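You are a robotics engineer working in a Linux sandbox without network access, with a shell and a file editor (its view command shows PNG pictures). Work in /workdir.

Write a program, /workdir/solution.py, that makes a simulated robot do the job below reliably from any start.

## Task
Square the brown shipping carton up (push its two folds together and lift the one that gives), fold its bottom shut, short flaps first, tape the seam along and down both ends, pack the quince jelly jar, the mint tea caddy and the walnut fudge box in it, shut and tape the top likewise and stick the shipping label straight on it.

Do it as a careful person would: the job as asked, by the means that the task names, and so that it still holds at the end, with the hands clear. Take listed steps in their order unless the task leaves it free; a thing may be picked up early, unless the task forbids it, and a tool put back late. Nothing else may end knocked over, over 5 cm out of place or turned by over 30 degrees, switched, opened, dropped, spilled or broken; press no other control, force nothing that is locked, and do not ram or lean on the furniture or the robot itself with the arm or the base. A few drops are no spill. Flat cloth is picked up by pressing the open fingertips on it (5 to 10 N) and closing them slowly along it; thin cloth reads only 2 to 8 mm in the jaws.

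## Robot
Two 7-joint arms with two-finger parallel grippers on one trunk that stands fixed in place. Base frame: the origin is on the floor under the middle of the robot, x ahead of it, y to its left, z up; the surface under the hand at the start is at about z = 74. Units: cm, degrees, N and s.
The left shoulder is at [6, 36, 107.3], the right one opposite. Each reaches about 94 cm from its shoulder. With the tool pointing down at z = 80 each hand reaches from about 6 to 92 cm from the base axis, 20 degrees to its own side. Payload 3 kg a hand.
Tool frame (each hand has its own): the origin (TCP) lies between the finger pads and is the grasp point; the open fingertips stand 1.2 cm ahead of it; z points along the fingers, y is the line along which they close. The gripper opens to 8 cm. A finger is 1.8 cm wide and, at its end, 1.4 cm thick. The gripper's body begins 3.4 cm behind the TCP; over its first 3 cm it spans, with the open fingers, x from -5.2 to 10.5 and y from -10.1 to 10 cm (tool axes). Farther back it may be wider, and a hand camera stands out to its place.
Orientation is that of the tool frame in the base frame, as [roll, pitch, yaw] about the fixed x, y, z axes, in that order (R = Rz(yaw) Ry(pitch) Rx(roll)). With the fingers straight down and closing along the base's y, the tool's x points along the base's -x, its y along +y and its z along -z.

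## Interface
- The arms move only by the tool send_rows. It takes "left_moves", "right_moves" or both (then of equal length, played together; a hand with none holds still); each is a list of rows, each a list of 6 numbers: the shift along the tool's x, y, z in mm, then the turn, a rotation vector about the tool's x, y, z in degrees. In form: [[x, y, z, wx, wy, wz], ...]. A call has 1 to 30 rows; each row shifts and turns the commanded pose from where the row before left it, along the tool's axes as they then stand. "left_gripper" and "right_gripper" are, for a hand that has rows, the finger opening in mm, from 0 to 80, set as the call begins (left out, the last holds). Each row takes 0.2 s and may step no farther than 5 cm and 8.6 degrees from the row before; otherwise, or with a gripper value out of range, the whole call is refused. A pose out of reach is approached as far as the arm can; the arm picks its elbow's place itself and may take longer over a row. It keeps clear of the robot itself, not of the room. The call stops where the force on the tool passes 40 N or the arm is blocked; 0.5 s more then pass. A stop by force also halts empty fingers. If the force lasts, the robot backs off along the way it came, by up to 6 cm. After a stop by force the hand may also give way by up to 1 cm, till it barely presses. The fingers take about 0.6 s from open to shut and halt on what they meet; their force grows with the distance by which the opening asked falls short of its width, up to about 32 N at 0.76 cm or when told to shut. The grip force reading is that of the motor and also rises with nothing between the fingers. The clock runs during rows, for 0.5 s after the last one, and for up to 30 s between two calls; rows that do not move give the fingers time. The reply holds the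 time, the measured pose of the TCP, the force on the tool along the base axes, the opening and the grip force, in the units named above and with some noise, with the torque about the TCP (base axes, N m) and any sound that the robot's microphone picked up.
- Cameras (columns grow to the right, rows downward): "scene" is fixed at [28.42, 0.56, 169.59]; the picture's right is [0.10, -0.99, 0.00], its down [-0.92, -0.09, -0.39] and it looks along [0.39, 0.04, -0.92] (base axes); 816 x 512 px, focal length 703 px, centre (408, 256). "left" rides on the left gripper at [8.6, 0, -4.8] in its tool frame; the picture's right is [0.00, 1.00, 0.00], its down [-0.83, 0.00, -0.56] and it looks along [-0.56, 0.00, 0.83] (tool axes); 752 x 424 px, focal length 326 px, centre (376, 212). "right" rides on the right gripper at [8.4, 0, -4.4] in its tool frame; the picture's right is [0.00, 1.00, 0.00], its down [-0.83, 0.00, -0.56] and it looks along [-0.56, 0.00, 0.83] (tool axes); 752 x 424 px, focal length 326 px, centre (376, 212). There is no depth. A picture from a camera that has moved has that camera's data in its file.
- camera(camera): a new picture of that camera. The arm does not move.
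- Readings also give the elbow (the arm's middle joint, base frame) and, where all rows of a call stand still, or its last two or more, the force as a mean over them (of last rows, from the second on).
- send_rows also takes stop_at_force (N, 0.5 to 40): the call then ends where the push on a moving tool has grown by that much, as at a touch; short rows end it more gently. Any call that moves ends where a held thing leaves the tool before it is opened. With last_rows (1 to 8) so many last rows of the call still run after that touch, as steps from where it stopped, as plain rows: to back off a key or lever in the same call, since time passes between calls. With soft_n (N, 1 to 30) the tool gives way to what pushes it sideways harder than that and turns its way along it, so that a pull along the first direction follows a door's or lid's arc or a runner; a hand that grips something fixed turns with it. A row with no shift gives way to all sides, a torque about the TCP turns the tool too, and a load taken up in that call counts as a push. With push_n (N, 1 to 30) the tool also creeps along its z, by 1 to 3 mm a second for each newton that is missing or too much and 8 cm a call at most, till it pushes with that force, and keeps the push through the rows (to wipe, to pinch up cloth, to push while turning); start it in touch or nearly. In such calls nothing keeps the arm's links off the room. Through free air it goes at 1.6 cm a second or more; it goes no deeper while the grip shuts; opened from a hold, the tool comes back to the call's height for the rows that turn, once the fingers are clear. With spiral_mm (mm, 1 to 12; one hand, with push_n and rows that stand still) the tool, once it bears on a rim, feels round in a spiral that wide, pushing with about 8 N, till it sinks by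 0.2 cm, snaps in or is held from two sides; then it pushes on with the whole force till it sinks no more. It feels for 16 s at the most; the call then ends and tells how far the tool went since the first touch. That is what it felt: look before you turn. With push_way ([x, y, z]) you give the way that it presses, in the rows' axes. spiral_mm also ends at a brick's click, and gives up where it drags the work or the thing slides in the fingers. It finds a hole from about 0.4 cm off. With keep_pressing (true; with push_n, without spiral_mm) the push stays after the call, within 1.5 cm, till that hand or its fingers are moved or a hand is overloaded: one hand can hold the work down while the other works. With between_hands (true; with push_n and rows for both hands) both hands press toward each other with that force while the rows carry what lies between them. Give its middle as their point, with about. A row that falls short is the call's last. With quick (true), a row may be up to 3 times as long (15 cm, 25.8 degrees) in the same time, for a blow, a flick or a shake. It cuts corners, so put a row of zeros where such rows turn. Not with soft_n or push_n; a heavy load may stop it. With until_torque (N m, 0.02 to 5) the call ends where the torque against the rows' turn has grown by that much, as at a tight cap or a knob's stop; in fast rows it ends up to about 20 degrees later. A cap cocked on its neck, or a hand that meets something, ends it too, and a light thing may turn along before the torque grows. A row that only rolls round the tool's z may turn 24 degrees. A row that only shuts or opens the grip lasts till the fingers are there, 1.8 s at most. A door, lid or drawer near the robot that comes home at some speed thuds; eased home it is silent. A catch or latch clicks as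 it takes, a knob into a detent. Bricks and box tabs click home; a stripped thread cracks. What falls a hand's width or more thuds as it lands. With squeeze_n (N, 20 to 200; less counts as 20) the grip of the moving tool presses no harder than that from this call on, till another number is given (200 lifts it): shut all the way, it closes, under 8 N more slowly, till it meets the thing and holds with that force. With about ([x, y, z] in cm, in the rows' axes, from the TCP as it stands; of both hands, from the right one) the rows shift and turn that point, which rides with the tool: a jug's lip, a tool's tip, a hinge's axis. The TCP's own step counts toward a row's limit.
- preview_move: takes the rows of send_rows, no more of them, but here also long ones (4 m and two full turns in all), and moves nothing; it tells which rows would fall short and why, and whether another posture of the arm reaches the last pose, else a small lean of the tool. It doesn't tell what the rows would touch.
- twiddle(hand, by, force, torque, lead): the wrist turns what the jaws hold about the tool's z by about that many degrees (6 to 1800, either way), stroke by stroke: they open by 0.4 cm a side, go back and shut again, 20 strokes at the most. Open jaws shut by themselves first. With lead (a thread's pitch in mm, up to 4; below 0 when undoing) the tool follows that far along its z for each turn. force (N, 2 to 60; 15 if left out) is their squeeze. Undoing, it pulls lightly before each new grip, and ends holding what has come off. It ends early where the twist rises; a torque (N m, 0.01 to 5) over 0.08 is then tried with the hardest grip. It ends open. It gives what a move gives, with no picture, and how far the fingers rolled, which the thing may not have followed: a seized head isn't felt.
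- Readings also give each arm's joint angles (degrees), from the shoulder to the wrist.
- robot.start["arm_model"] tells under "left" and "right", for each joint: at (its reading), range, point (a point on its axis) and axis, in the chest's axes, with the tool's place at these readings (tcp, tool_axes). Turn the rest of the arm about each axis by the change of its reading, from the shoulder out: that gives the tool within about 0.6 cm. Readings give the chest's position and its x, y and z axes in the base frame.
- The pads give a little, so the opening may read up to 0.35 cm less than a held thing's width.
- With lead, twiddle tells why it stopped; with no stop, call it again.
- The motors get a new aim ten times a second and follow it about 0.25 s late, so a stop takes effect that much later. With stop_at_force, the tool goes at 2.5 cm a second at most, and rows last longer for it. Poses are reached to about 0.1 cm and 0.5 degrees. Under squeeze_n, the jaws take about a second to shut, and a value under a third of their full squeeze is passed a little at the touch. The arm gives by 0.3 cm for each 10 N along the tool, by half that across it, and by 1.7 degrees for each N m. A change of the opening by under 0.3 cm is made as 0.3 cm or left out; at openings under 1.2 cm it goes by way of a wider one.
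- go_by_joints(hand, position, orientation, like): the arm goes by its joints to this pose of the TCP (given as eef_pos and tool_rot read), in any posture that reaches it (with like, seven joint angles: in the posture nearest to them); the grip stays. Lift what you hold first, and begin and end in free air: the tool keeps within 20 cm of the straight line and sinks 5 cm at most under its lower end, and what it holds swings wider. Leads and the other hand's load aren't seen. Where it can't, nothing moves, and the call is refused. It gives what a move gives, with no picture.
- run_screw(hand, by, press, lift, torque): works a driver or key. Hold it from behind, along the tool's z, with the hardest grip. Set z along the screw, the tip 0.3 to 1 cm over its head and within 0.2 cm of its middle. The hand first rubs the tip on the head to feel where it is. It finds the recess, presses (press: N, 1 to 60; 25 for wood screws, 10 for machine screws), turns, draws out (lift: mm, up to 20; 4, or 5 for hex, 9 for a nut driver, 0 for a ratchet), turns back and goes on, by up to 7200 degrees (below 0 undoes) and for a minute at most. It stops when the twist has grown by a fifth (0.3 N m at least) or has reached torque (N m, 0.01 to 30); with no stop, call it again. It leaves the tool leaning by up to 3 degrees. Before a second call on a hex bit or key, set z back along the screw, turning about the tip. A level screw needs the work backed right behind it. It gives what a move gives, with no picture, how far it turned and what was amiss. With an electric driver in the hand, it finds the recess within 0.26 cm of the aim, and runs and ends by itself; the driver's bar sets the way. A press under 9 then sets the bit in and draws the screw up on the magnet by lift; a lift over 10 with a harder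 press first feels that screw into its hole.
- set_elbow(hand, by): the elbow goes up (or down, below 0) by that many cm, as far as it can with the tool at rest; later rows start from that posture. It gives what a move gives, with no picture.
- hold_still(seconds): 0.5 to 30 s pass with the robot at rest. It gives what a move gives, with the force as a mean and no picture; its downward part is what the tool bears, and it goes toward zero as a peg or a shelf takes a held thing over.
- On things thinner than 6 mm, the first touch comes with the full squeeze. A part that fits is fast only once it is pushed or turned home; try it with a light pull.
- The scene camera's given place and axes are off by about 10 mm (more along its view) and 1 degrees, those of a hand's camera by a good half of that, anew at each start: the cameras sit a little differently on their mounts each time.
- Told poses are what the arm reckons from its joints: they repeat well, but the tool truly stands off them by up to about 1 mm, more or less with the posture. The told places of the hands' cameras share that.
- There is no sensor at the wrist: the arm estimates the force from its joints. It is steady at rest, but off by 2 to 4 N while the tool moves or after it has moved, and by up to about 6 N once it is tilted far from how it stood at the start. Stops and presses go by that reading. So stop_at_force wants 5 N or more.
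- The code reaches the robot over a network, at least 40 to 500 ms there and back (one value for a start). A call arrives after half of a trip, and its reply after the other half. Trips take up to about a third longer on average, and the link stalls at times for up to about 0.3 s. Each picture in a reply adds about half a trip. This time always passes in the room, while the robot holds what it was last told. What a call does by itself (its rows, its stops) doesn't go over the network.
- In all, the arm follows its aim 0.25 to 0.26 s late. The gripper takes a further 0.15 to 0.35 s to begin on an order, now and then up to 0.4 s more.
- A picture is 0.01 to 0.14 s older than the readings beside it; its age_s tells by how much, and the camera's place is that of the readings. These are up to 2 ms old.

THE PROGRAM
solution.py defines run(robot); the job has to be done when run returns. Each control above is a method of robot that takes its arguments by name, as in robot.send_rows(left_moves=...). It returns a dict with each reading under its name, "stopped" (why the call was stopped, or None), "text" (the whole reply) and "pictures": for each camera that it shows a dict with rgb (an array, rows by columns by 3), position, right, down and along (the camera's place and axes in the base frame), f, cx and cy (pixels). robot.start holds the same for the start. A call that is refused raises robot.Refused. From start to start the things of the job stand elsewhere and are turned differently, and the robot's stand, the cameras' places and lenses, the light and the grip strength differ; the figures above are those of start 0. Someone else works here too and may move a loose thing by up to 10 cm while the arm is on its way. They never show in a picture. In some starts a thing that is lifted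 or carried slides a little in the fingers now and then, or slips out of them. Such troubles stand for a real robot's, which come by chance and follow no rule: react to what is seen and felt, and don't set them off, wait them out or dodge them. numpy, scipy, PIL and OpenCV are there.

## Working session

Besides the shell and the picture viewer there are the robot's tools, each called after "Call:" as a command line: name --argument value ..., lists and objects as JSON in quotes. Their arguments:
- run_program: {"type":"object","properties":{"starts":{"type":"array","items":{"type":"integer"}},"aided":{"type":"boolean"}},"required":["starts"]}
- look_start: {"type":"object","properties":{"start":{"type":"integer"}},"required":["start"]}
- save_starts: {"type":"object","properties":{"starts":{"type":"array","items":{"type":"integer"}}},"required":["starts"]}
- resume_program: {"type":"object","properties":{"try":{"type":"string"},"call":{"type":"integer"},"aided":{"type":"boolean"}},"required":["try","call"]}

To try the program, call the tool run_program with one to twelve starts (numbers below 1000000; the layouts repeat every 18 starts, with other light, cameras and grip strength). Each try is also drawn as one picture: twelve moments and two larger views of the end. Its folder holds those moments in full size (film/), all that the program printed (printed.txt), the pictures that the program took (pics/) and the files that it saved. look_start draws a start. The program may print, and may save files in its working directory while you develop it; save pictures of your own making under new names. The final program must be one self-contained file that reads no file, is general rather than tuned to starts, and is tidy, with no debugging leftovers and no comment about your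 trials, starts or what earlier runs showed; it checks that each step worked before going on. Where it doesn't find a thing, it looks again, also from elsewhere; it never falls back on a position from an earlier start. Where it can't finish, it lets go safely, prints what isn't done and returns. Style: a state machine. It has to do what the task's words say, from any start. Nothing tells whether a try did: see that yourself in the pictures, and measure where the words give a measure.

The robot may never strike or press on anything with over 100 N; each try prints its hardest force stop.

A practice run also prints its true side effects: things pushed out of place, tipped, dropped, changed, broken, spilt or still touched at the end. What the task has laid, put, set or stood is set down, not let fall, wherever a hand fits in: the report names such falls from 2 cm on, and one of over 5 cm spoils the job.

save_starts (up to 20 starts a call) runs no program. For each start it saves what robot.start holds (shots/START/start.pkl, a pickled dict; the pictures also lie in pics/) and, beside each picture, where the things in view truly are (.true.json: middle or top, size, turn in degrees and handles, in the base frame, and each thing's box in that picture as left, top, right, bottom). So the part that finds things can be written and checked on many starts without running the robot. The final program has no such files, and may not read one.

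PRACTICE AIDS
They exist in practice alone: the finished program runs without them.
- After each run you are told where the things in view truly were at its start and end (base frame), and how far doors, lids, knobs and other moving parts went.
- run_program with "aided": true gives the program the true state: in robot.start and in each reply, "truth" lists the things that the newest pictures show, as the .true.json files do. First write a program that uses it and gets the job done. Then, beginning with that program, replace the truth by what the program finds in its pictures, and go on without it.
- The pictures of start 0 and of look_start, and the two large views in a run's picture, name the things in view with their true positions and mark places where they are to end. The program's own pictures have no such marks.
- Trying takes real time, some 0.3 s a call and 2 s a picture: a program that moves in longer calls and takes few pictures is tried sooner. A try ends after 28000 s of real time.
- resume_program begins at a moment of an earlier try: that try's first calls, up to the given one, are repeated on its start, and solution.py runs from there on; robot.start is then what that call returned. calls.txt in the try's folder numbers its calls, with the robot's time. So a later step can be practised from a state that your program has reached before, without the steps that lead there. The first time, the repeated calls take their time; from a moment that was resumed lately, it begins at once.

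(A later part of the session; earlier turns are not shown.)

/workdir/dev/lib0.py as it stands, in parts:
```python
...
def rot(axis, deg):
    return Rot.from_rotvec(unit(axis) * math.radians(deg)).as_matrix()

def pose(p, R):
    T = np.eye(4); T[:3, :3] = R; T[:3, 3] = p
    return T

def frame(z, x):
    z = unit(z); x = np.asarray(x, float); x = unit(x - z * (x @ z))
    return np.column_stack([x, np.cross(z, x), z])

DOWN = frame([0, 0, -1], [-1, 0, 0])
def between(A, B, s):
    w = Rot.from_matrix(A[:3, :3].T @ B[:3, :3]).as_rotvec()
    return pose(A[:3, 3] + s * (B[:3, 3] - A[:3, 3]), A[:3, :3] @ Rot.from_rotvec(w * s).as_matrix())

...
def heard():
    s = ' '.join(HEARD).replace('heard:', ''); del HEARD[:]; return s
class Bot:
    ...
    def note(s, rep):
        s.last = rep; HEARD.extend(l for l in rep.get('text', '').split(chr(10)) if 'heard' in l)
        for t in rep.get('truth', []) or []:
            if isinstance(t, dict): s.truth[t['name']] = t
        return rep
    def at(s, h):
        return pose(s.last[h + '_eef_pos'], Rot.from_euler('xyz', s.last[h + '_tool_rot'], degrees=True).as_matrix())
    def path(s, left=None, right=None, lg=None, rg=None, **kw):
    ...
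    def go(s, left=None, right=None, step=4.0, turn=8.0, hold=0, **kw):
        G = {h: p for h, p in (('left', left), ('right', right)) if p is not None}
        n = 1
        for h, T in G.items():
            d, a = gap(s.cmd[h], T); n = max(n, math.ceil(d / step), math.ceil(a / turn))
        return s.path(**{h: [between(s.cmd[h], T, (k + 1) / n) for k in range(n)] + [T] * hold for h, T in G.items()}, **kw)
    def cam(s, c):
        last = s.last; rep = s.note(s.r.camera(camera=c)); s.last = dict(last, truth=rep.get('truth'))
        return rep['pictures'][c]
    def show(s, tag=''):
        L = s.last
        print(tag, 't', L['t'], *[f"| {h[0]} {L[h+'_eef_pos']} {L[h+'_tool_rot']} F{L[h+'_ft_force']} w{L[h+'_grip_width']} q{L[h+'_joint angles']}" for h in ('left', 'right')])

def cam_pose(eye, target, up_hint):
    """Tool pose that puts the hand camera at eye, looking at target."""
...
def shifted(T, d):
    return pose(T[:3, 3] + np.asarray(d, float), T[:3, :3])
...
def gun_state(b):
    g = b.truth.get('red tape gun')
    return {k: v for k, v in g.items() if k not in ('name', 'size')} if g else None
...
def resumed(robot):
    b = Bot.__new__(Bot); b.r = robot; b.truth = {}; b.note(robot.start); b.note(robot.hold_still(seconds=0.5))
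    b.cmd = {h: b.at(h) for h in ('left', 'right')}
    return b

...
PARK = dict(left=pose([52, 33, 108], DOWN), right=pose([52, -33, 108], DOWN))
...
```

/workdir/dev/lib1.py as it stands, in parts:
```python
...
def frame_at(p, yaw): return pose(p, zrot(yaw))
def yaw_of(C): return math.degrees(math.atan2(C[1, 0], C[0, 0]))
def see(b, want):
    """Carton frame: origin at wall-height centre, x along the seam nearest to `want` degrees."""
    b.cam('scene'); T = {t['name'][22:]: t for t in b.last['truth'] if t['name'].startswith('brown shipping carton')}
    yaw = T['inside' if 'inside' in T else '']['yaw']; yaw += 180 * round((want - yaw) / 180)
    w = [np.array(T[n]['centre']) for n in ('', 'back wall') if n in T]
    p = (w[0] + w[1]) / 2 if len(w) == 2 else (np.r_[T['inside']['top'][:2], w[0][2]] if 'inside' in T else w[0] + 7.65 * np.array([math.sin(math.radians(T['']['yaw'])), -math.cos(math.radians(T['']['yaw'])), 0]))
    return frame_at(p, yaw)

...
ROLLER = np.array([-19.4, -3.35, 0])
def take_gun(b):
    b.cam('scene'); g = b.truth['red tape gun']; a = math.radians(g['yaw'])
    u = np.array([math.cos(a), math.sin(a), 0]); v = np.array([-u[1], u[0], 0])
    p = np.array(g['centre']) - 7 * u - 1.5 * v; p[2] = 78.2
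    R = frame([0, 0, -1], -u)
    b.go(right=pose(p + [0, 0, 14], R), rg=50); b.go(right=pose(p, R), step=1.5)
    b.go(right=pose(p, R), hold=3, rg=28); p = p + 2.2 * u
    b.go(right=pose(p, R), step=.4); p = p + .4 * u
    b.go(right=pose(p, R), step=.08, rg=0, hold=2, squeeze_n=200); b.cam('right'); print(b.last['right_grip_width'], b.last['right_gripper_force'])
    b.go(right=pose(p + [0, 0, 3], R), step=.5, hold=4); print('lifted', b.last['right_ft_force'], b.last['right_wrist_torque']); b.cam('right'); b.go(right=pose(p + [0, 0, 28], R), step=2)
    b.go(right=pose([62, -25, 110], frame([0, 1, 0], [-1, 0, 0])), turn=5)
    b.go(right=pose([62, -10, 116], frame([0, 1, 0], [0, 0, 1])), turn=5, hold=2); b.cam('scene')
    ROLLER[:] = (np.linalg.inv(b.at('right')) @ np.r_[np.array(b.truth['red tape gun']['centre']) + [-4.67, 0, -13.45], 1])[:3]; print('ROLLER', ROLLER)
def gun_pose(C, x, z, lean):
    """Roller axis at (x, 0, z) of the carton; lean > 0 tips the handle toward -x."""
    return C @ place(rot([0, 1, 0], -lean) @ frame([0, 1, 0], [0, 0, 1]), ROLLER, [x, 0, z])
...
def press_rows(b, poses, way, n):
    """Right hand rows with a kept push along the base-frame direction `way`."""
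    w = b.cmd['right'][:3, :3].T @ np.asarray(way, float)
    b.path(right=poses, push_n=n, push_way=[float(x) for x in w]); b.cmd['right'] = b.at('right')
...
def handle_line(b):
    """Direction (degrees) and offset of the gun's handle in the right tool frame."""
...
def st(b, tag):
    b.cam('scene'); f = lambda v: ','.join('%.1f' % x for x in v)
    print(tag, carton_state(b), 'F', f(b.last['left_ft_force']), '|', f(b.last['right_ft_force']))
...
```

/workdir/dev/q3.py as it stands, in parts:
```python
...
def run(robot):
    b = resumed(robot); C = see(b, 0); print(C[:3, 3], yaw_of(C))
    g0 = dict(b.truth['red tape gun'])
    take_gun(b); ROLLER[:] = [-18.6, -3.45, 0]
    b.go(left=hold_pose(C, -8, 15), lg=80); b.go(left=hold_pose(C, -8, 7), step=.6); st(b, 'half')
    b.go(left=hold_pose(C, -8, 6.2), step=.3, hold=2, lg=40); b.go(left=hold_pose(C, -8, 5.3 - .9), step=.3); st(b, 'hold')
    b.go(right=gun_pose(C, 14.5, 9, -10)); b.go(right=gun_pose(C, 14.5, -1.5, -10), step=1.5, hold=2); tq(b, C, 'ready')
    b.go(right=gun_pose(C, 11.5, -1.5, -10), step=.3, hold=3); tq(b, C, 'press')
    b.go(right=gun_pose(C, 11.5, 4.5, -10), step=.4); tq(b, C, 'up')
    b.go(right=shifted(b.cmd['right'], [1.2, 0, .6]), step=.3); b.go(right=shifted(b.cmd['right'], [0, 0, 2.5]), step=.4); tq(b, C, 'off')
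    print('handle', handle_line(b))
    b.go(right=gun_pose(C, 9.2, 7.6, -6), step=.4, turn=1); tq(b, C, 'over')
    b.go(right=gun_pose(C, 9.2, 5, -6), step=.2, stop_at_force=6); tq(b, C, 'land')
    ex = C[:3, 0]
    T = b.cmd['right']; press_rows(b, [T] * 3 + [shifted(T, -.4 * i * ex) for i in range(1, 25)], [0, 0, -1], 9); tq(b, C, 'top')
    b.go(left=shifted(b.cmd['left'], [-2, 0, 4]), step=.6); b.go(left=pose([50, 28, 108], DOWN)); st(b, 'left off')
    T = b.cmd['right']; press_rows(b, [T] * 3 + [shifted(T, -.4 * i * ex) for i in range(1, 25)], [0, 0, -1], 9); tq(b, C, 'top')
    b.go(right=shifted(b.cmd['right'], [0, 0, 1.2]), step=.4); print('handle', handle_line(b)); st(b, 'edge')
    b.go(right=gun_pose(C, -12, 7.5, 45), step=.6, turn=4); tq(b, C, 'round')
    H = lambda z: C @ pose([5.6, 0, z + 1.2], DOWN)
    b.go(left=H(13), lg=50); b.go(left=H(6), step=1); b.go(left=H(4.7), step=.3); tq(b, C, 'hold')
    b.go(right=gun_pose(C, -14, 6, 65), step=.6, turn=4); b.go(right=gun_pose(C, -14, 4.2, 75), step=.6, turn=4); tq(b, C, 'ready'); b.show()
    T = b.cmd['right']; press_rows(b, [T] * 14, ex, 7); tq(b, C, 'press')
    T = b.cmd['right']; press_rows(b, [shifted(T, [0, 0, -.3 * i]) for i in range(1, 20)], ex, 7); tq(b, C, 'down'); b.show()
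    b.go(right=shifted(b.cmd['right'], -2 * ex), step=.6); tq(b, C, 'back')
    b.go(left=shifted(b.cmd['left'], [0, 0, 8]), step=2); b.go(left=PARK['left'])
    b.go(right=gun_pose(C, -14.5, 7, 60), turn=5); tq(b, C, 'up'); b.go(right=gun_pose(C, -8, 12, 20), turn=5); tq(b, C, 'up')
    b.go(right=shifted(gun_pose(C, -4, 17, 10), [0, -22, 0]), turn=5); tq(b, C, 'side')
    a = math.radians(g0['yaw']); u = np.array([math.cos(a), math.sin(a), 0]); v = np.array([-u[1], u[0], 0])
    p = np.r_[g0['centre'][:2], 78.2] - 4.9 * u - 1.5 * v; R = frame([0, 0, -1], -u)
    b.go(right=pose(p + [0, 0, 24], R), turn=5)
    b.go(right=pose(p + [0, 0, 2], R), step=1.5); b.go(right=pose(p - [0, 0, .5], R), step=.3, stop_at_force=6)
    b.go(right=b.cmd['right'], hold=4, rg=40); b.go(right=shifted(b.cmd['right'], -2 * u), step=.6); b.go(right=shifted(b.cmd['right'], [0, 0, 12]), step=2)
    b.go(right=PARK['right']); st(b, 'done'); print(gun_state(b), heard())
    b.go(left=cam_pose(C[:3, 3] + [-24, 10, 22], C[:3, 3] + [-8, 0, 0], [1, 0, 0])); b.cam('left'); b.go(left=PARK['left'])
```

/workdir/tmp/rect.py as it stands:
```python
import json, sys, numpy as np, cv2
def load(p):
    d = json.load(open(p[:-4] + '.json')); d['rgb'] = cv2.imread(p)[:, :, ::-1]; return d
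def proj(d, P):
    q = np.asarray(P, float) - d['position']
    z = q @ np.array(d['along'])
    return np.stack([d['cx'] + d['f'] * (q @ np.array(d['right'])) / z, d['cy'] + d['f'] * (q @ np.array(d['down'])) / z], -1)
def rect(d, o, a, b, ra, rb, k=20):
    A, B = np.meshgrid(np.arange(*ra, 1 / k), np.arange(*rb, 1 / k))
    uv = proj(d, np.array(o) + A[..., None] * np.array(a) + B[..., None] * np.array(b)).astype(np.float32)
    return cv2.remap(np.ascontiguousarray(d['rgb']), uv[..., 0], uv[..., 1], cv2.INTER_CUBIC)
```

View /workdir/tmp/m.png

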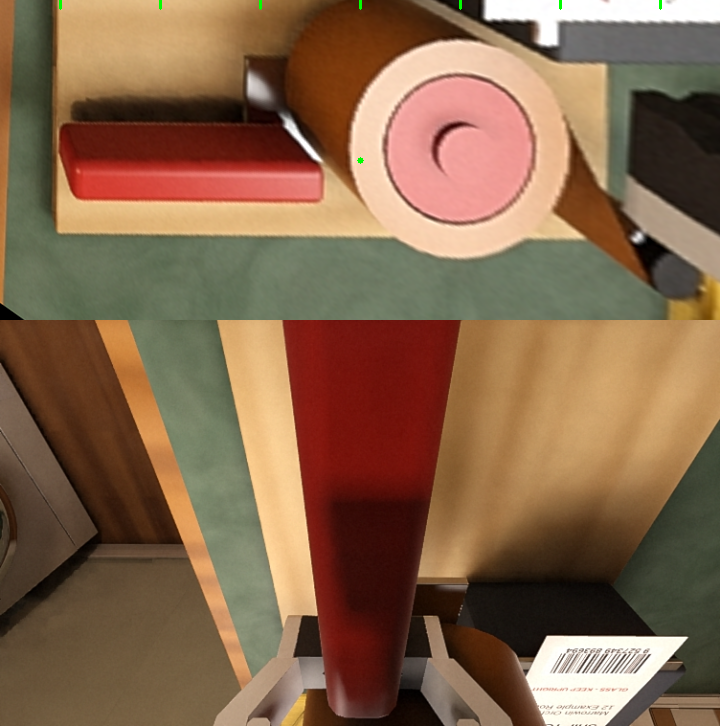

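```bash
cd /workdir && cat >> dev/lib2.py <<'EOF'

def take_gun(b):
    b.cam('scene'); g = b.truth['red tape gun']; a = math.radians(g['yaw'])
    u = np.array([math.cos(a), math.sin(a), 0]); v = np.array([-u[1], u[0], 0])
    p = np.array(g['centre']) - 3.1 * u - 1.7 * v; p[2] = 78.2
    R = frame([0, 0, -1], -u)
    b.go(right=pose(p + [0, 0, 14], R), rg=50); b.go(right=pose(p, R), step=1.5)
    b.go(right=pose(p, R), hold=5, rg=0, squeeze_n=200); b.cam('right')
    A = pose(p + [0, 0, 12], R); B = pose([62, -18, 112], frame([0, 1, 0], [0, 0, 1]))
    b.path(right=[pose(p + [0, 0, z], R) for z in (1, 3.5, 7.5, 12)] + [between(A, B, (k + 1) / 15) for k in range(15)] + [B] * 3)
    b.cam('right'); b.cam('scene')
    print('GUN', (np.linalg.inv(b.at('right')) @ np.r_[np.array(b.truth['red tape gun']['centre']), 1])[:3], b.truth['red tape gun']['tilt'], b.last['right_joint angles'])
    return pose(p, R)
def tq(b, C, tag):
    L = b.last; f = lambda v: ','.join('%.1f' % x for x in v)
    print(tag, 'FL', f(L['left_ft_force']), '|roller', f((np.linalg.inv(C) @ b.at('right') @ np.r_[ROLLER, 1])[:3]), 'F', f(L['right_ft_force']), 'w', L['right_grip_width'], heard())
EOF
python - <<'EOF'
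s=open('/workdir/dev/q3.py').read()
s=s[s.index('def run'):]
s=s.replace("take_gun(b); ROLLER[:] = [-18.6, -3.45, 0]","G = take_gun(b); ROLLER[:] = [-17.0, -3.3, 0]")
s=s.replace("print('handle', handle_line(b))\n","b.cam('right')\n").replace("print('handle', handle_line(b));","b.cam('right');")
s=s.replace("p = np.r_[g0['centre'][:2], 78.2] - 4.9 * u - 1.5 * v; R = frame([0, 0, -1], -u)","p = G[:3, 3]; R = G[:3, :3]")
s=s.replace("; b.go(right=shifted(b.cmd['right'], -2 * u), step=.6)","")
open('/workdir/dev/q3.py','w').write(s)
EOF
cat dev/lib0.py dev/lib1.py dev/lib2.py dev/q3.py > solution.py
```

```text
(no output)
```

Call:
resume_program --try "runs/054_start0" --call 458 --aided true

```text
start 0: the program ran to its end; ended at 904 s after 57 calls; force stops 1, the hardest at 40 N; side effects: pc tools was pushed out of place; picture: runs/058_start0/film.png
truly, at the start (base frame, cm): brown shipping carton middle [64.2, 11.5, 74.2], turned -90.0 degrees; quince jelly jar middle [81.8, 33.3, 78.7], turned 83.0 degrees; brown shipping carton inside top [59.7, 11.5, 81.8], turned -90.0 degrees; mint tea caddy middle [72.4, 34.5, 78.9], turned 83.0 degrees; walnut fudge box middle [62.9, 35.7, 77.2], turned 83.0 degrees; shipping label middle [70.7, -21.8, 82.7], turned -86.0 degrees; label feeder middle [73.3, -21.6, 78.9], turned -86.0 degrees; brown shipping carton back wall middle [64.2, -3.5, 75.1], turned to 178.0 degrees (shut 90.0, open 0.0); brown shipping carton back top flap middle [73.1, -3.5, 75.1], turned to 0.0 degrees (shut 90.0, open 0.0); red tape gun middle [63.2, -34.8, 78.1], turned 4.0 degrees; brown shipping carton back bottom flap middle [55.3, -3.5, 75.1], turned to 0.0 degrees (shut 90.0, open 0.0); mailing board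 middle [64.3, -29.5, 74.6], turned -86.0 degrees; brown shipping carton left bottom flap middle [55.7, 15.0, 74.8], turned to 0.0 degrees (shut 90.0, open 0.0); gift board middle [72.4, 34.5, 74.6], turned 83.0 degrees; brown shipping carton left wall middle [64.2, 15.0, 74.8], turned to 2.0 degrees (shut 90.0, open 0.0); brown shipping carton front bottom flap middle [55.3, 11.5, 74.2], turned to 0.0 degrees (shut 90.0, open 0.0)
truly, at the end (base frame, cm): brown shipping carton middle [66.0, -4.5, 79.2], turned 180.0 degrees; shipping label middle [69.9, -30.1, 82.7], turned -90.0 degrees; red tape gun middle [62.8, -43.1, 78.1], turned 3.0 degrees; mailing board middle [63.0, -37.4, 74.6], turned -90.0 degrees; label feeder middle [72.5, -30.1, 78.9], turned -90.0 degrees; brown shipping carton back top flap middle [66.0, 7.0, 84.3], turned to 90.3 degrees (shut 90.0, open 0.0); brown shipping carton right top flap middle [58.7, 3.2, 83.9], turned to 90.0 degrees (shut 90.0, open 0.0); brown shipping carton back wall middle [66.0, 10.9, 79.2], turned to 90.2 degrees (shut 90.0, open 0.0); gift board middle [72.4, 34.5, 74.6], turned 83.0 degrees; brown shipping carton right wall middle [54.8, 3.2, 79.2], turned to 89.8 degrees (shut 90.0, open 0.0); brown shipping carton front top flap middle [66.0, -0.7, 84.3], turned to 90.3 degrees (shut 90.0, open 0.0); brown shipping carton left top flap middle [73.4, 3.1, 83.9], turned to 90.0 degrees (shut 90.0, open 0.0)
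truly, parts that move: brown shipping carton back wall turns from 90 (shut) to 0 (open) degrees: 178 at the start, 90.2 to 178 on the way, 90.2 at the end; brown shipping carton back top flap turns from 90 (shut) to 0 (open) degrees: 0 at the start, 0 to 90.3 on the way, 90.3 at the end; brown shipping carton back bottom flap turns from 90 (shut) to 0 (open) degrees: 0 at the start, 0 to 0 on the way, 0 at the end; brown shipping carton left bottom flap turns from 90 (shut) to 0 (open) degrees: 0 at the start, 0 to 89.7 on the way, 89.7 at the end; brown shipping carton left wall turns from 90 (shut) to 0 (open) degrees: 2 at the start, 2 to 89.8 on the way, 89.8 at the end; brown shipping carton front bottom flap turns from 90 (shut) to 0 (open) degrees: 0 at the start, 0 to 90 on the way, 90 at the end; brown shipping carton front top flap turns from 90 (shut) to 0 (open) degrees: 40.4 at the start, 40.4 to 90.3 on the way, 90.3 at the end; brown shipping carton right top flap turns from 90 (shut) to 0 (open) degrees: 85.9 at the start, 85.9 to 90 on the way, 90 at the end
08881228  1.71036699  0.19617197] 90 [-5.7, 12.4, 2.8, 118.0, 87.4, 91.6, 49.6]
half C[59.2,-4.5,79.2] y-180 t90 W 89,90,89 B 89,-,90,- T 87,88,62,62 F -0.6,0.9,5.7 | 0.7,1.9,-2.1
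hold C[59.2,-4.5,79.2] y-180 t90 W 89,90,89 B 89,-,-,- T 90,90,90,90 F -0.4,3.9,22.9 | 0.8,2.1,-2.0
ready FL -0.4,3.8,23.1 |roller 14.5,-0.1,-1.6 F 0.6,2.9,0.0 w 2.21 
press FL -0.7,4.0,23.2 |roller 12.2,-0.2,-1.6 F 8.9,0.4,-2.4 w 2.24  rip
up FL -0.6,4.0,23.1 |roller 12.1,-0.2,4.3 F 5.5,0.3,-4.1 w 2.24  rip, snap, rip, rip
off FL -0.2,3.7,22.7 |roller 12.7,-0.1,7.4 F 1.3,1.5,-0.9 w 2.21 
over FL -0.6,4.1,23.1 |roller 9.1,-0.0,7.5 F 3.1,1.1,-2.7 w 2.21 
land FL -0.4,2.5,3.0 |roller 9.0,-0.0,6.7 F 1.2,-0.4,1.9 w 2.21  rip
top FL 0.7,1.0,0.8 |roller -0.7,-0.1,6.7 F 2.5,-0.5,5.7 w 2.21  rip, rip, rip
left off C[59.2,-4.5,79.2] y-180 t90 W 89,90,89 B -,-,-,- T 90,90,90,90 F -0.8,-0.3,-0.1 | 0.3,0.4,5.4
top FL -1.1,-0.2,0.5 |roller -10.3,-0.0,6.7 F 3.2,1.8,5.8 w 2.21  rip, rip, rip
edge C[59.2,-4.5,79.2] y-180 t90 W 89,90,89 B -,-,-,- T 90,90,90,90 F -1.1,-0.1,0.7 | 1.6,1.0,-2.3
round FL -1.2,0.6,1.7 |roller -11.9,-0.0,7.2 F 4.6,0.7,-1.4 w 2.21 
hold FL -1.6,-0.7,1.2 |roller -11.9,-0.0,7.2 F 3.4,2.8,-2.5 w 2.21 
ready FL -0.7,-0.2,-0.3 |roller -13.8,-0.2,3.9 F 1.3,0.8,-1.5 w 2.21 
 t 864.0 | l [64.93, 3.16, 85.87] [-179.8, 0.6, -179.7] F[-0.7, -0.2, -0.3] w5.05 q[162.2, -57.6, -120.8, 94.7, -56.0, 61.1, 59.3] | r [29.73, 3.1, 90.6] [90.2, -14.7, 179.7] F[1.3, 0.8, -1.5] w2.21 q[16.3, 14.5, 21.6, 157.5, 126.7, 80.2, -71.4]
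SHORT []
press FL -0.8,-0.2,-0.2 |roller -10.4,-0.1,3.9 F 0.6,1.3,-2.3 w 2.21  rip
SHORT []
down FL -0.8,-0.3,-0.2 |roller -6.0,-0.1,-1.8 F 0.9,-0.4,-1.9 w 2.21 
 t 871.7 | l [64.92, 3.16, 85.87] [-179.8, 0.6, -179.7] F[-0.8, -0.3, -0.2] w5.05 q[162.2, -57.6, -120.8, 94.7, -56.0, 61.1, 59.3] | r [37.59, 3.17, 84.88] [90.4, -14.7, 179.7] F[0.9, -0.4, -1.9] w2.21 q[14.5, 30.6, 15.5, 142.7, 117.3, 79.2, -72.2]
back FL -0.8,-0.3,-0.2 |roller -7.9,-0.2,-1.7 F 2.3,0.6,-2.8 w 2.21 
up FL -0.1,-0.9,-0.4 |roller -14.5,-0.1,7.1 F 3.9,1.7,-4.8 w 2.21  snap
up FL -0.7,0.4,-0.5 |roller -7.9,-0.1,12.2 F 1.2,0.7,-3.4 w 2.21 
side FL -0.5,0.8,0.2 |roller -4.0,-22.0,17.0 F 2.1,2.6,-3.4 w 2.21 
STOP stopped in row 15 (right hand): the force on the tool passed its limit at 4
done C[66.0,-4.5,79.2] y180 t90 W 89,90,- B -,-,-,- T 90,90,90,90 F 0.7,-0.5,0.3 | 1.7,2.7,-0.4
{'centre': [62.8, -43.1, 78.1], 'yaw': 3.0, 'tilt': 0, 'foot_top_z': [75.2, 81.0], 'handles': [[53.5, -45.3, 78.1]]}
```

```bash
cd /workdir && ls runs/058_start0/pics | grep png | tail -12 | tr '\n' ' '; ls runs/058_start0/film; python - <<'EOF'
from PIL import Image
import glob
P='/workdir/runs/058_start0/'
l=sorted(glob.glob(P+'pics/*_left.png'))[-1]; s=sorted(glob.glob(P+'pics/*_scene.png'))[-1]
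fs=sorted(glob.glob(P+'film/*.png'))
M=Image.new('RGB',(1280,424+400))
M.paste(Image.open(l),(0,0)); M.paste(Image.open(s).crop((290,170,554,382)).resize((528,424),Image.LANCZOS),(752,0))
for i,f in enumerate(fs[-4:-2]): M.paste(Image.open(f).resize((640,400)),(640*i,424))
M.save('/workdir/tmp/m.png')
EOF
tail -22 runs/058_start0/calls.txt | tr '\n' ';'
```

```text
536_scene.png 540_right.png 542_right.png 543_scene.png 546_scene.png 549_scene.png 556_right.png 562_scene.png 565_right.png 566_scene.png 588_scene.png 590_left.png 00_783s.png
01_787s.png
02_787s.png
03_799s.png
04_805s.png
05_809s.png
06_809s.png
07_839s.png
08_846s.png
09_891s.png
10_900s.png
11_904s.png
494 856.8 s send_rows;495 858.3 s send_rows;496 861.9 s send_rows;497 864.0 s send_rows;498 867.3 s send_rows;499 871.7 s send_rows;500 873.0 s send_rows;501 874.4 s send_rows;502 876.7 s send_rows;503 878.3 s send_rows;504 880.4 s send_rows;505 882.2 s send_rows;506 887.3 s send_rows;507 891.0 s send_rows;508 893.9 s send_rows;509 895.8 s send_rows;510 897.7 s send_rows;511 899.5 s send_rows;512 899.5 s camera;513 901.5 s send_rows;514 901.6 s camera;515 903.5 s send_rows;
```

View /workdir/tmp/m.png

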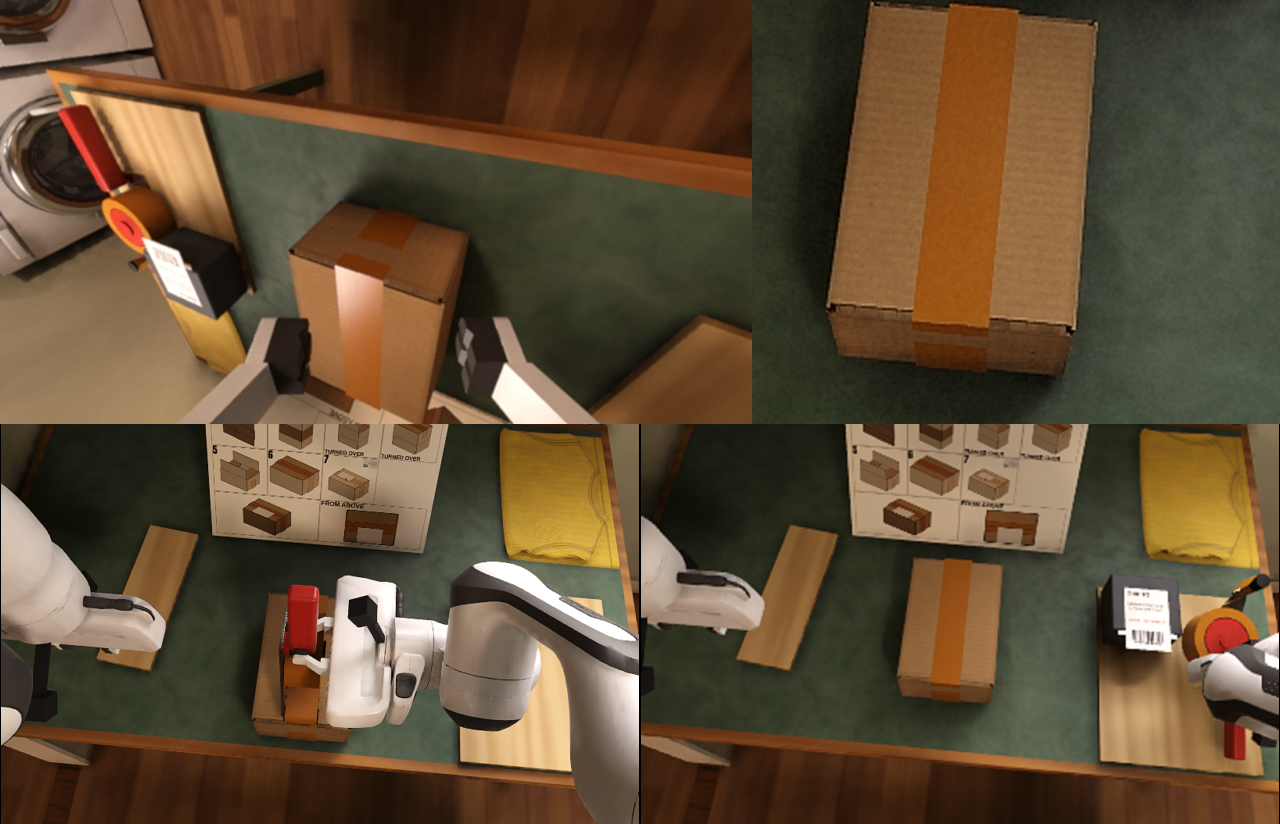

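```bash
cd /workdir && sed -n '458,494p' runs/058_start0/calls.txt | tr '\n' ';'; cat > dev/q5.py <<'EOF'
def run(robot):
    b = resumed(robot); C = see(b, 0); print(C[:3, 3], yaw_of(C))
    like = [-1.1, -15.6, 4.7, 133.7, 1.4, 62.0, 2.9]
    b.note(robot.go_by_joints(hand='left', position=[52, 33, 108], orientation=[180, 0, 180], like=like)); b.cmd['left'] = b.at('left'); b.show()
    H = lambda z: C @ pose([0, 0, z + 1.2], DOWN)
    b.go(left=H(13), lg=80); b.go(left=H(4), step=.5, stop_at_force=10); T = b.cmd['left']; print(T[:3, 3], b.last['left_ft_force'])
    b.go(left=shifted(T, [-7, 0, -.2]), step=.6); b.go(left=shifted(b.cmd['left'], [0, 0, 10]))
    C = see(b, 0); print(C[:3, 3], yaw_of(C))
    b.go(left=cam_pose(C[:3, 3] + [22, 6, 20], C[:3, 3] + [11, 0, 0], [0, -1, 0])); b.cam('left'); b.show()
EOF
cat dev/lib0.py dev/lib1.py dev/lib2.py dev/q5.py > solution.py
```

```text
458 786.0 s send_rows;459 787.0 s hold_still;460 787.1 s camera;461 787.2 s camera;462 789.0 s send_rows;463 791.5 s send_rows;464 793.7 s send_rows;465 793.7 s camera;466 798.7 s send_rows;467 798.8 s camera;468 798.8 s camera;469 801.6 s send_rows;470 804.9 s send_rows;471 805.0 s camera;472 806.5 s send_rows;473 808.5 s send_rows;474 808.6 s camera;475 810.8 s send_rows;476 813.1 s send_rows;477 816.3 s send_rows;478 819.8 s send_rows;479 821.4 s send_rows;480 823.3 s send_rows;481 823.4 s camera;482 826.4 s send_rows;483 828.3 s send_rows;484 834.2 s send_rows;485 836.4 s send_rows;486 838.5 s send_rows;487 838.6 s camera;488 844.6 s send_rows;489 845.9 s send_rows;490 846.0 s camera;491 846.0 s camera;492 852.4 s send_rows;493 854.8 s send_rows;494 856.8 s send_rows;
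```

Call:
resume_program --try "runs/058_start0" --call 515 --aided true

```text
start 0: the program ran to its end; ended at 918 s after 10 calls; force stops 0; side effects: pc tools was pushed out of place; picture: runs/059_start0/film.png
truly, at the start (base frame, cm): brown shipping carton middle [64.2, 11.5, 74.2], turned -90.0 degrees; quince jelly jar middle [81.8, 33.3, 78.7], turned 83.0 degrees; brown shipping carton inside top [59.7, 11.5, 81.8], turned -90.0 degrees; mint tea caddy middle [72.4, 34.5, 78.9], turned 83.0 degrees; walnut fudge box middle [62.9, 35.7, 77.2], turned 83.0 degrees; shipping label middle [70.7, -21.8, 82.7], turned -86.0 degrees; label feeder middle [73.3, -21.6, 78.9], turned -86.0 degrees; brown shipping carton back wall middle [64.2, -3.5, 75.1], turned to 178.0 degrees (shut 90.0, open 0.0); brown shipping carton back top flap middle [73.1, -3.5, 75.1], turned to 0.0 degrees (shut 90.0, open 0.0); red tape gun middle [63.2, -34.8, 78.1], turned 4.0 degrees; brown shipping carton back bottom flap middle [55.3, -3.5, 75.1], turned to 0.0 degrees (shut 90.0, open 0.0); mailing board middle [64.3, -29.5, 74.6], turned -86.0 degrees; brown shipping carton left bottom flap middle [55.7, 15.0, 74.8], turned to 0.0 degrees (shut 90.0, open 0.0); gift board middle [72.4, 34.5, 74.6], turned 83.0 degrees; brown shipping carton left wall middle [64.2, 15.0, 74.8], turned to 2.0 degrees (shut 90.0, open 0.0); brown shipping carton front bottom flap middle [55.3, 11.5, 74.2], turned to 0.0 degrees (shut 90.0, open 0.0)
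truly, at the end (base frame, cm): brown shipping carton middle [59.5, -4.0, 79.2], turned 179.0 degrees; shipping label middle [69.9, -30.2, 82.7], turned -90.0 degrees; brown shipping carton left top flap middle [67.0, 3.5, 83.9], turned to 90.0 degrees (shut 90.0, open 0.0); brown shipping carton left wall middle [70.8, 3.4, 79.2], turned to 89.8 degrees (shut 90.0, open 0.0); brown shipping carton front top flap middle [59.6, -0.2, 84.3], turned to 90.3 degrees (shut 90.0, open 0.0); brown shipping carton back top flap middle [59.7, 7.5, 84.3], turned to 90.3 degrees (shut 90.0, open 0.0); brown shipping carton back wall middle [59.8, 11.3, 79.2], turned to 90.2 degrees (shut 90.0, open 0.0); brown shipping carton right top flap middle [52.3, 3.8, 83.9], turned to 90.0 degrees (shut 90.0, open 0.0); red tape gun middle [73.0, -15.0, 76.9], turned 160.0 degrees; brown shipping carton right wall middle [48.4, 3.9, 79.2], turned to 89.8 degrees (shut 90.0, open 0.0); carton leaflet middle [96.2, 4.1, 87.3], turned -90.0 degrees; gift board middle [72.4, 34.5, 74.6], turned 83.0 degrees; label feeder middle [72.5, -30.2, 78.9], turned -90.0 degrees
truly, parts that move: brown shipping carton back wall turns from 90 (shut) to 0 (open) degrees: 178 at the start, 90.2 to 178 on the way, 90.2 at the end; brown shipping carton back top flap turns from 90 (shut) to 0 (open) degrees: 0 at the start, 0 to 90.3 on the way, 90.3 at the end; brown shipping carton back bottom flap turns from 90 (shut) to 0 (open) degrees: 0 at the start, 0 to 0 on the way, 0 at the end; brown shipping carton left bottom flap turns from 90 (shut) to 0 (open) degrees: 0 at the start, 0 to 89.7 on the way, 89.7 at the end; brown shipping carton left wall turns from 90 (shut) to 0 (open) degrees: 2 at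 the start, 2 to 89.8 on the way, 89.8 at the end; brown shipping carton front bottom flap turns from 90 (shut) to 0 (open) degrees: 0 at the start, 0 to 90 on the way, 90 at the end; brown shipping carton front top flap turns from 90 (shut) to 0 (open) degrees: 40.4 at the start, 40.4 to 90.3 on the way, 90.3 at the end; brown shipping carton right top flap turns from 90 (shut) to 0 (open) degrees: 85.9 at the start, 85.9 to 90 on the way, 90 at the end
[66.    3.65 79.2 ] -2.0
 t 904.6 | l [52.03, 32.98, 107.96] [-179.9, 0.0, 180.0] F[-1.1, 0.0, 0.9] w5.05 q[-0.9, -15.2, 4.4, 134.0, 1.5, 61.1, 2.6] | r [67.45, -20.65, 120.65] [108.0, -74.2, 175.9] F[1.5, 2.3, 2.4] w3.99 q[-9.0, 23.2, 3.6, 89.3, 76.7, 104.9, 50.2]
[66.03  3.73 85.61] [-1.1, -0.6, 1.3]
[59.65  3.65 79.2 ] -1.0
SHORT ['left hand out of reach, approached as far as the arm can: row 8 (row 8: the arm is stretched; short by 0.7 cm ']
 t 918.3 | l [70.16, 3.31, 93.9] [-166.1, -16.8, 122.5] F[-0.5, -1.3, -0.5] w7.99 q[21.3, 68.7, 17.0, 26.8, -11.3, 106.7, -26.1] | r [67.47, -20.67, 120.64] [108.0, -74.2, 175.8] F[2.7, 0.7, 1.4] w3.99 q[-9.0, 23.2, 3.6, 89.2, 76.7, 105.0, 50.2]
```

```bash
cd /workdir && cp $(ls runs/059_start0/pics/*_left.png | tail -1) tmp/m.png
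```

```text
(no output)
```

View /workdir/tmp/m.png

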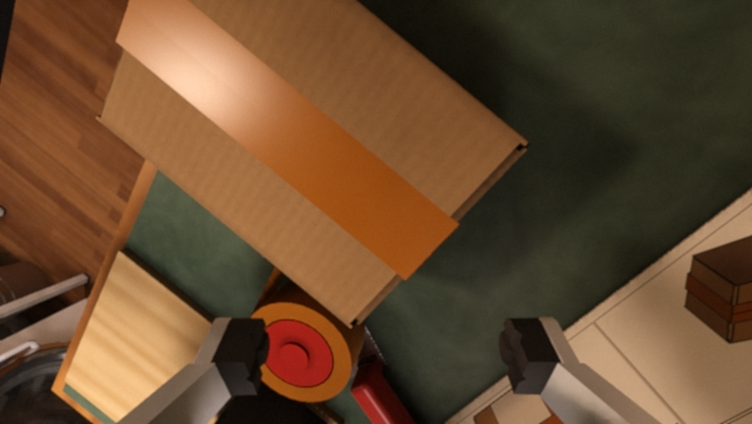

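```bash
cd /workdir && cat > dev/q6.py <<'EOF'
def run(robot):
    b = resumed(robot); C0 = frame_at([59.15, 3.2, 79.2], 0); ROLLER[:] = [-17.0, -3.3, 0]
    for y, lean, x in ((0, -10, 11.5), (-5.1, -22, 11.5), (5.1, -10, 11.9)):
        C = shifted(C0, [0, y, 0]); out = []
        b.go(right=gun_pose(C, 14.5, 9, lean)); b.go(right=gun_pose(C, 14.5, -1.5, lean), step=1.5, hold=2); out.append('ready' + heard())
        for xx in (12.5, 12, x): b.go(right=gun_pose(C, xx, -1.5, lean), step=.3, hold=1); out.append('x%g %.0f%s' % (xx, b.last['right_ft_force'][0], heard()))
        for z in (-.5, .5, 1.5, 2.5, 3.5, 4.5): b.go(right=gun_pose(C, x, z, lean), step=.4); out.append('z%g %.0f%s' % (z, b.last['right_ft_force'][0], heard()))
        for xx, z in ((12.8, 5), (12.8, 7.5), (12.8, 10), (12.8, 12.5), (12.8, 15), (12.8, 18), (12.8, 21)): b.go(right=gun_pose(C, xx, z, lean), step=.6); out.append('up%g %.0f%s' % (z, b.last['right_ft_force'][2], heard()))
        print(y, lean, '; '.join(out))
    b.go(right=pose([62, -25, 112], frame([0, 1, 0], [0, 0, 1])))
    b.go(left=shifted(b.cmd['left'], [0, 0, 14]), step=2); b.go(left=PARK['left'])
    b.note(robot.go_by_joints(hand='left', position=[52, 33, 108], orientation=[180, 0, 180], like=[-1.1, -15.6, 4.7, 133.7, 1.4, 62.0, 2.9])); b.cmd['left'] = b.at('left')
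    G = lambda C, z: C @ pose([0, 5.3, z], rot([1, 0, 0], 39) @ DOWN)
    R = frame([0, 0, -1], [0, 1, 0])
    b.go(left=pose([68, -9, 100], R), lg=0); b.go(left=pose([68, -9, 81], R)); b.go(left=pose([68, 2, 81], R), step=1); b.go(left=pose([62, 11, 81], R), step=1)
    b.go(left=pose([62, 11, 100], R)); b.go(left=cam_pose([68, 32, 92], [62, 10, 79], [0, 0, 1]), lg=80); b.cam('left'); b.cam('scene')
EOF
cat dev/lib0.py dev/lib1.py dev/lib2.py dev/q6.py > solution.py
```

```text
(no output)
```

Call:
resume_program --try "runs/058_start0" --call 474

```text
start 0: the program ran to its end; ended at 911 s after 67 calls; force stops 0; side effects: pc tools was pushed out of place; pc gun is still touched; picture: runs/060_start0/film.png
truly, at the start (base frame, cm): brown shipping carton middle [64.2, 11.5, 74.2], turned -90.0 degrees; quince jelly jar middle [81.8, 33.3, 78.7], turned 83.0 degrees; brown shipping carton inside top [59.7, 11.5, 81.8], turned -90.0 degrees; mint tea caddy middle [72.4, 34.5, 78.9], turned 83.0 degrees; walnut fudge box middle [62.9, 35.7, 77.2], turned 83.0 degrees; shipping label middle [70.7, -21.8, 82.7], turned -86.0 degrees; label feeder middle [73.3, -21.6, 78.9], turned -86.0 degrees; brown shipping carton back wall middle [64.2, -3.5, 75.1], turned to 178.0 degrees (shut 90.0, open 0.0); brown shipping carton back top flap middle [73.1, -3.5, 75.1], turned to 0.0 degrees (shut 90.0, open 0.0); red tape gun middle [63.2, -34.8, 78.1], turned 4.0 degrees; brown shipping carton back bottom flap middle [55.3, -3.5, 75.1], turned to 0.0 degrees (shut 90.0, open 0.0); mailing board middle [64.3, -29.5, 74.6], turned -86.0 degrees; brown shipping carton left bottom flap middle [55.7, 15.0, 74.8], turned to 0.0 degrees (shut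 90.0, open 0.0); gift board middle [72.4, 34.5, 74.6], turned 83.0 degrees; brown shipping carton left wall middle [64.2, 15.0, 74.8], turned to 2.0 degrees (shut 90.0, open 0.0); brown shipping carton front bottom flap middle [55.3, 11.5, 74.2], turned to 0.0 degrees (shut 90.0, open 0.0)
truly, at the end (base frame, cm): brown shipping carton middle [52.7, 12.3, 79.2], turned -179.0 degrees; walnut fudge box middle [52.5, 23.4, 76.3], turned -89.0 degrees; shipping label middle [69.8, -30.2, 82.7], turned -90.0 degrees; red tape gun middle [63.8, -24.9, 108.6], turned 89.0 degrees; brown shipping carton left top flap middle [60.0, 20.0, 84.2], turned to 86.1 degrees (shut 90.0, open 0.0); brown shipping carton left wall middle [63.8, 20.1, 79.2], turned to 89.8 degrees (shut 90.0, open 0.0); brown shipping carton back top flap middle [52.5, 25.2, 87.3], turned to 39.0 degrees (shut 90.0, open 0.0); brown shipping carton front top flap middle [52.7, 14.7, 87.2], turned to 40.7 degrees (shut 90.0, open 0.0); brown shipping carton left bottom flap middle [60.0, 20.0, 74.5], turned to 89.7 degrees (shut 90.0, open 0.0); brown shipping carton back wall middle [52.5, 27.6, 79.2], turned to 90.2 degrees (shut 90.0, open 0.0); brown shipping carton right top flap middle [45.2, 19.9, 84.2], turned to 85.9 degrees (shut 90.0, open 0.0); brown shipping carton back bottom flap middle [52.6, 23.8, 74.2], turned to 90.0 degrees (shut 90.0, open 0.0); gift board middle [72.4, 34.5, 74.6], turned 83.0 degrees; brown shipping carton right wall middle [41.4, 19.8, 79.2], turned to 89.8 degrees (shut 90.0, open 0.0); label feeder middle [72.4, -30.2, 78.9], turned -90.0 degrees; carton leaflet middle [96.2, 4.0, 87.3], turned -90.0 degrees
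truly, parts that move: brown shipping carton back wall turns from 90 (shut) to 0 (open) degrees: 178 at the start, 90.2 to 178 on the way, 90.2 at the end; brown shipping carton back top flap turns from 90 (shut) to 0 (open) degrees: 0 at the start, 0 to 90.3 on the way, 39 at the end; brown shipping carton back bottom flap turns from 90 (shut) to 0 (open) degrees: 0 at the start, 0 to 90 on the way, 90 at the end; brown shipping carton left bottom flap turns from 90 (shut) to 0 (open) degrees: 0 at the start, 0 to 89.7 on the way, 89.7 at the end; brown shipping carton left wall turns from 90 (shut) to 0 (open) degrees: 2 at the start, 2 to 89.8 on the way, 89.8 at the end; brown shipping carton front bottom flap turns from 90 (shut) to 0 (open) degrees: 0 at the start, 0 to 90 on the way, 90 at the end; brown shipping carton front top flap turns from 90 (shut) to 0 (open) degrees: 40.4 at the start, 40.4 to 90.3 on the way, 40.7 at the end; brown shipping carton right top flap turns from 90 (shut) to 0 (open) degrees: 85.9 at the start, 85.9 to 90 on the way, 85.9 at the end
0 -10 ready; x12.5 2; x12 6 rip; x11.5 7; z-0.5 6 rip; z0.5 6 snap, rip; z1.5 5; z2.5 8 rip; z3.5 7; z4.5 7 rip; up5 -3; up7.5 -3; up10 -3; up12.5 -6; up15 -3 snap; up18 -2; up21 -3
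-5.1 -22 ready; x12.5 5; x12 9; x11.5 8; z-0.5 6; z0.5 7; z1.5 8; z2.5 7; z3.5 8; z4.5 6; up5 -3; up7.5 -2; up10 -2; up12.5 -5; up15 -3; up18 -3; up21 -3
5.1 -10 ready; x12.5 5; x12 7; x11.9 7; z-0.5 6; z0.5 5; z1.5 5; z2.5 6; z3.5 7; z4.5 7; up5 -2; up7.5 -3; up10 -3; up12.5 -3; up15 -3; up18 -3; up21 -4
```

```bash
cd /workdir && cp $(ls runs/060_start0/pics/*_left.png | tail -1) tmp/a.png; ls runs/060_start0/pics/*_left.png | tail -3; python - <<'EOF'
import sys; sys.path.insert(0,'/workdir/tmp')
from rect import *
from PIL import Image
a=Image.open('/workdir/tmp/a.png')
d=load('/workdir/runs/058_start0/pics/590_left.png')
im=rect(d,[66-11.35,3.2,79.2],[0,-1,0],[0,0,-1],(-10,10),(-7,7),25).copy()
for z in range(-6,7): cv2.line(im,(0,int((z+7)*25)),(15 if z else 40,int((z+7)*25)),(0,255,0),1)
M=Image.new('RGB',(752+500,424)); M.paste(a,(0,0)); M.paste(Image.fromarray(im),(752,0)); M.save('/workdir/tmp/m.png')
EOF
```

```text
runs/060_start0/pics/618_left.png
```

View /workdir/tmp/m.png

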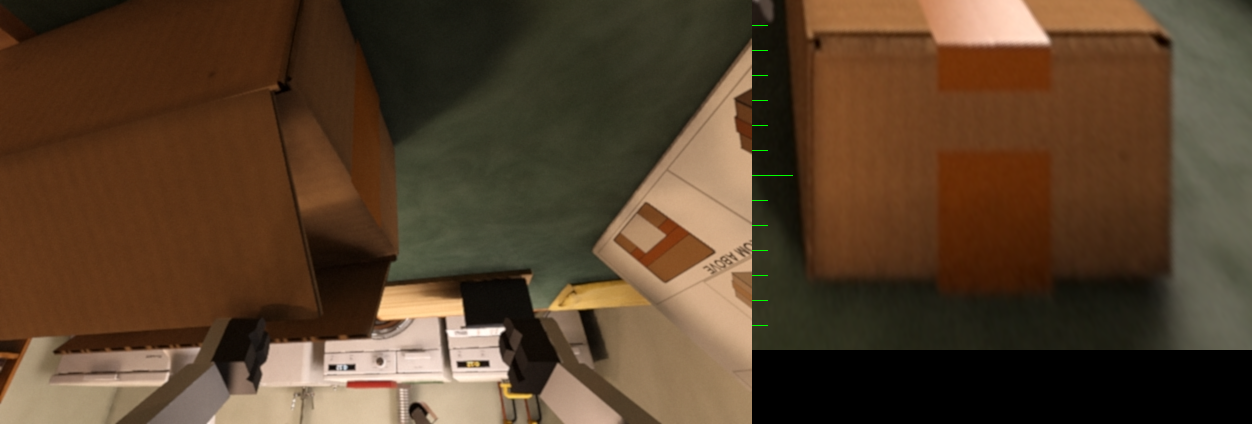

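```bash
cd /workdir && cat >> dev/lib2.py <<'EOF'

HOME = dict(left=[-1.1, -15.6, 4.7, 133.7, 1.4, 62.0, 2.9], right=[1.1, -15.6, -4.7, 133.7, -1.4, 62.0, -2.9])
def home(b, h):
    b.go(**{h: PARK[h]}, turn=6)
    if np.abs(np.subtract(b.last[h + '_joint angles'], HOME[h])).max() > 25:
        b.note(b.r.go_by_joints(hand=h, position=list(PARK[h][:3, 3]), orientation=[180, 0, 180], like=HOME[h])); b.cmd[h] = b.at(h)
def tape(b, C, G, low):
    ex = C[:3, 0]
    b.go(right=gun_pose(C, 14.5, 9, -10)); b.go(right=gun_pose(C, 14.5, low, -10), step=1.5)
    b.go(right=gun_pose(C, 11.7, low, -10), step=.3, hold=2); tq(b, C, 'press')
    b.go(right=gun_pose(C, 11.7, 4.6, -10), step=.35); tq(b, C, 'up')
    b.go(right=gun_pose(C, 12.9, 5.2, -10), step=.3); b.go(right=gun_pose(C, 12.7, 7.6, -10), step=.4)
    b.go(right=gun_pose(C, 10.4, 7.6, -6), step=.4, turn=1); tq(b, C, 'over')
    b.go(right=gun_pose(C, 10.4, 5, -6), step=.2, stop_at_force=6); tq(b, C, 'land')
    T = b.cmd['right']; press_rows(b, [T] * 3 + [shifted(T, -.4 * i * ex) for i in range(1, 27)], [0, 0, -1], 9); tq(b, C, 'top')
    b.go(left=shifted(b.cmd['left'], [-2, 0, 4]), step=.6); home(b, 'left')
    T = b.cmd['right']; press_rows(b, [T] * 3 + [shifted(T, -.41 * i * ex) for i in range(1, 27)], [0, 0, -1], 9); tq(b, C, 'top')
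    b.go(right=shifted(b.cmd['right'], [0, 0, 1.2]), step=.4)
    b.go(right=gun_pose(C, -12, 7.5, 45), step=.6, turn=4); tq(b, C, 'round')
    H = lambda z: C @ pose([5.6, 0, z + 1.2], DOWN)
    b.go(left=H(13), lg=60); b.go(left=H(6), step=1); b.go(left=H(4.6), step=.3); tq(b, C, 'hold')
    b.go(right=gun_pose(C, -14, 6, 65), step=.6, turn=4); b.go(right=gun_pose(C, -13.6, 4.4, 75), step=.6, turn=4); tq(b, C, 'ready')
    T = b.cmd['right']; press_rows(b, [T] * 10, ex, 7); tq(b, C, 'press')
    T = b.cmd['right']; n = 14; press_rows(b, [shifted(T, [0, 0, (low - 4.2) * i / n]) for i in range(1, n + 1)], ex, 7); tq(b, C, 'down')
    b.go(right=shifted(b.cmd['right'], -2 * ex), step=.6); tq(b, C, 'back')
    b.go(left=shifted(b.cmd['left'], [0, 0, 8]), step=2); home(b, 'left')
    b.go(right=gun_pose(C, -15, 8, 60), turn=5); tq(b, C, 'up'); b.go(right=gun_pose(C, -12, 14, 20), turn=5); tq(b, C, 'up')
def return_gun(b, G):
    G = G @ pose([2, -.8, 0], np.eye(3)); p = G[:3, 3]
    b.go(right=pose([60, -20, 112], frame([0, 1, 0], [0, 0, 1]))); b.go(right=shifted(G, [0, 0, 14]), turn=8)
    b.go(right=shifted(G, [0, 0, 1.2]), step=1.6, stop_at_force=20); print(b.last['stopped'], b.last['right_ft_force'])
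    b.go(right=shifted(G, [0, 0, -.6]), step=.3, stop_at_force=9); print((b.at('right')[:3, 3] - p).round(1))
    b.go(right=b.cmd['right'], hold=4, rg=45); b.go(right=shifted(b.cmd['right'], [0, 0, 12]), step=2); home(b, 'right')
EOF
cat > dev/q7.py <<'EOF'
def run(robot):
    b = resumed(robot); C = frame_at([59.15, 3.2, 79.2], 0); ROLLER[:] = [-17.0, -3.3, 0]
    tape(b, C, None, .65)
    return_gun(b, pose([59.3, -44.1, 78.2], DOWN)); st(b, 'done'); print(gun_state(b), heard())
EOF
cat dev/lib0.py dev/lib1.py dev/lib2.py dev/q7.py > solution.py
```

```text
(no output)
```

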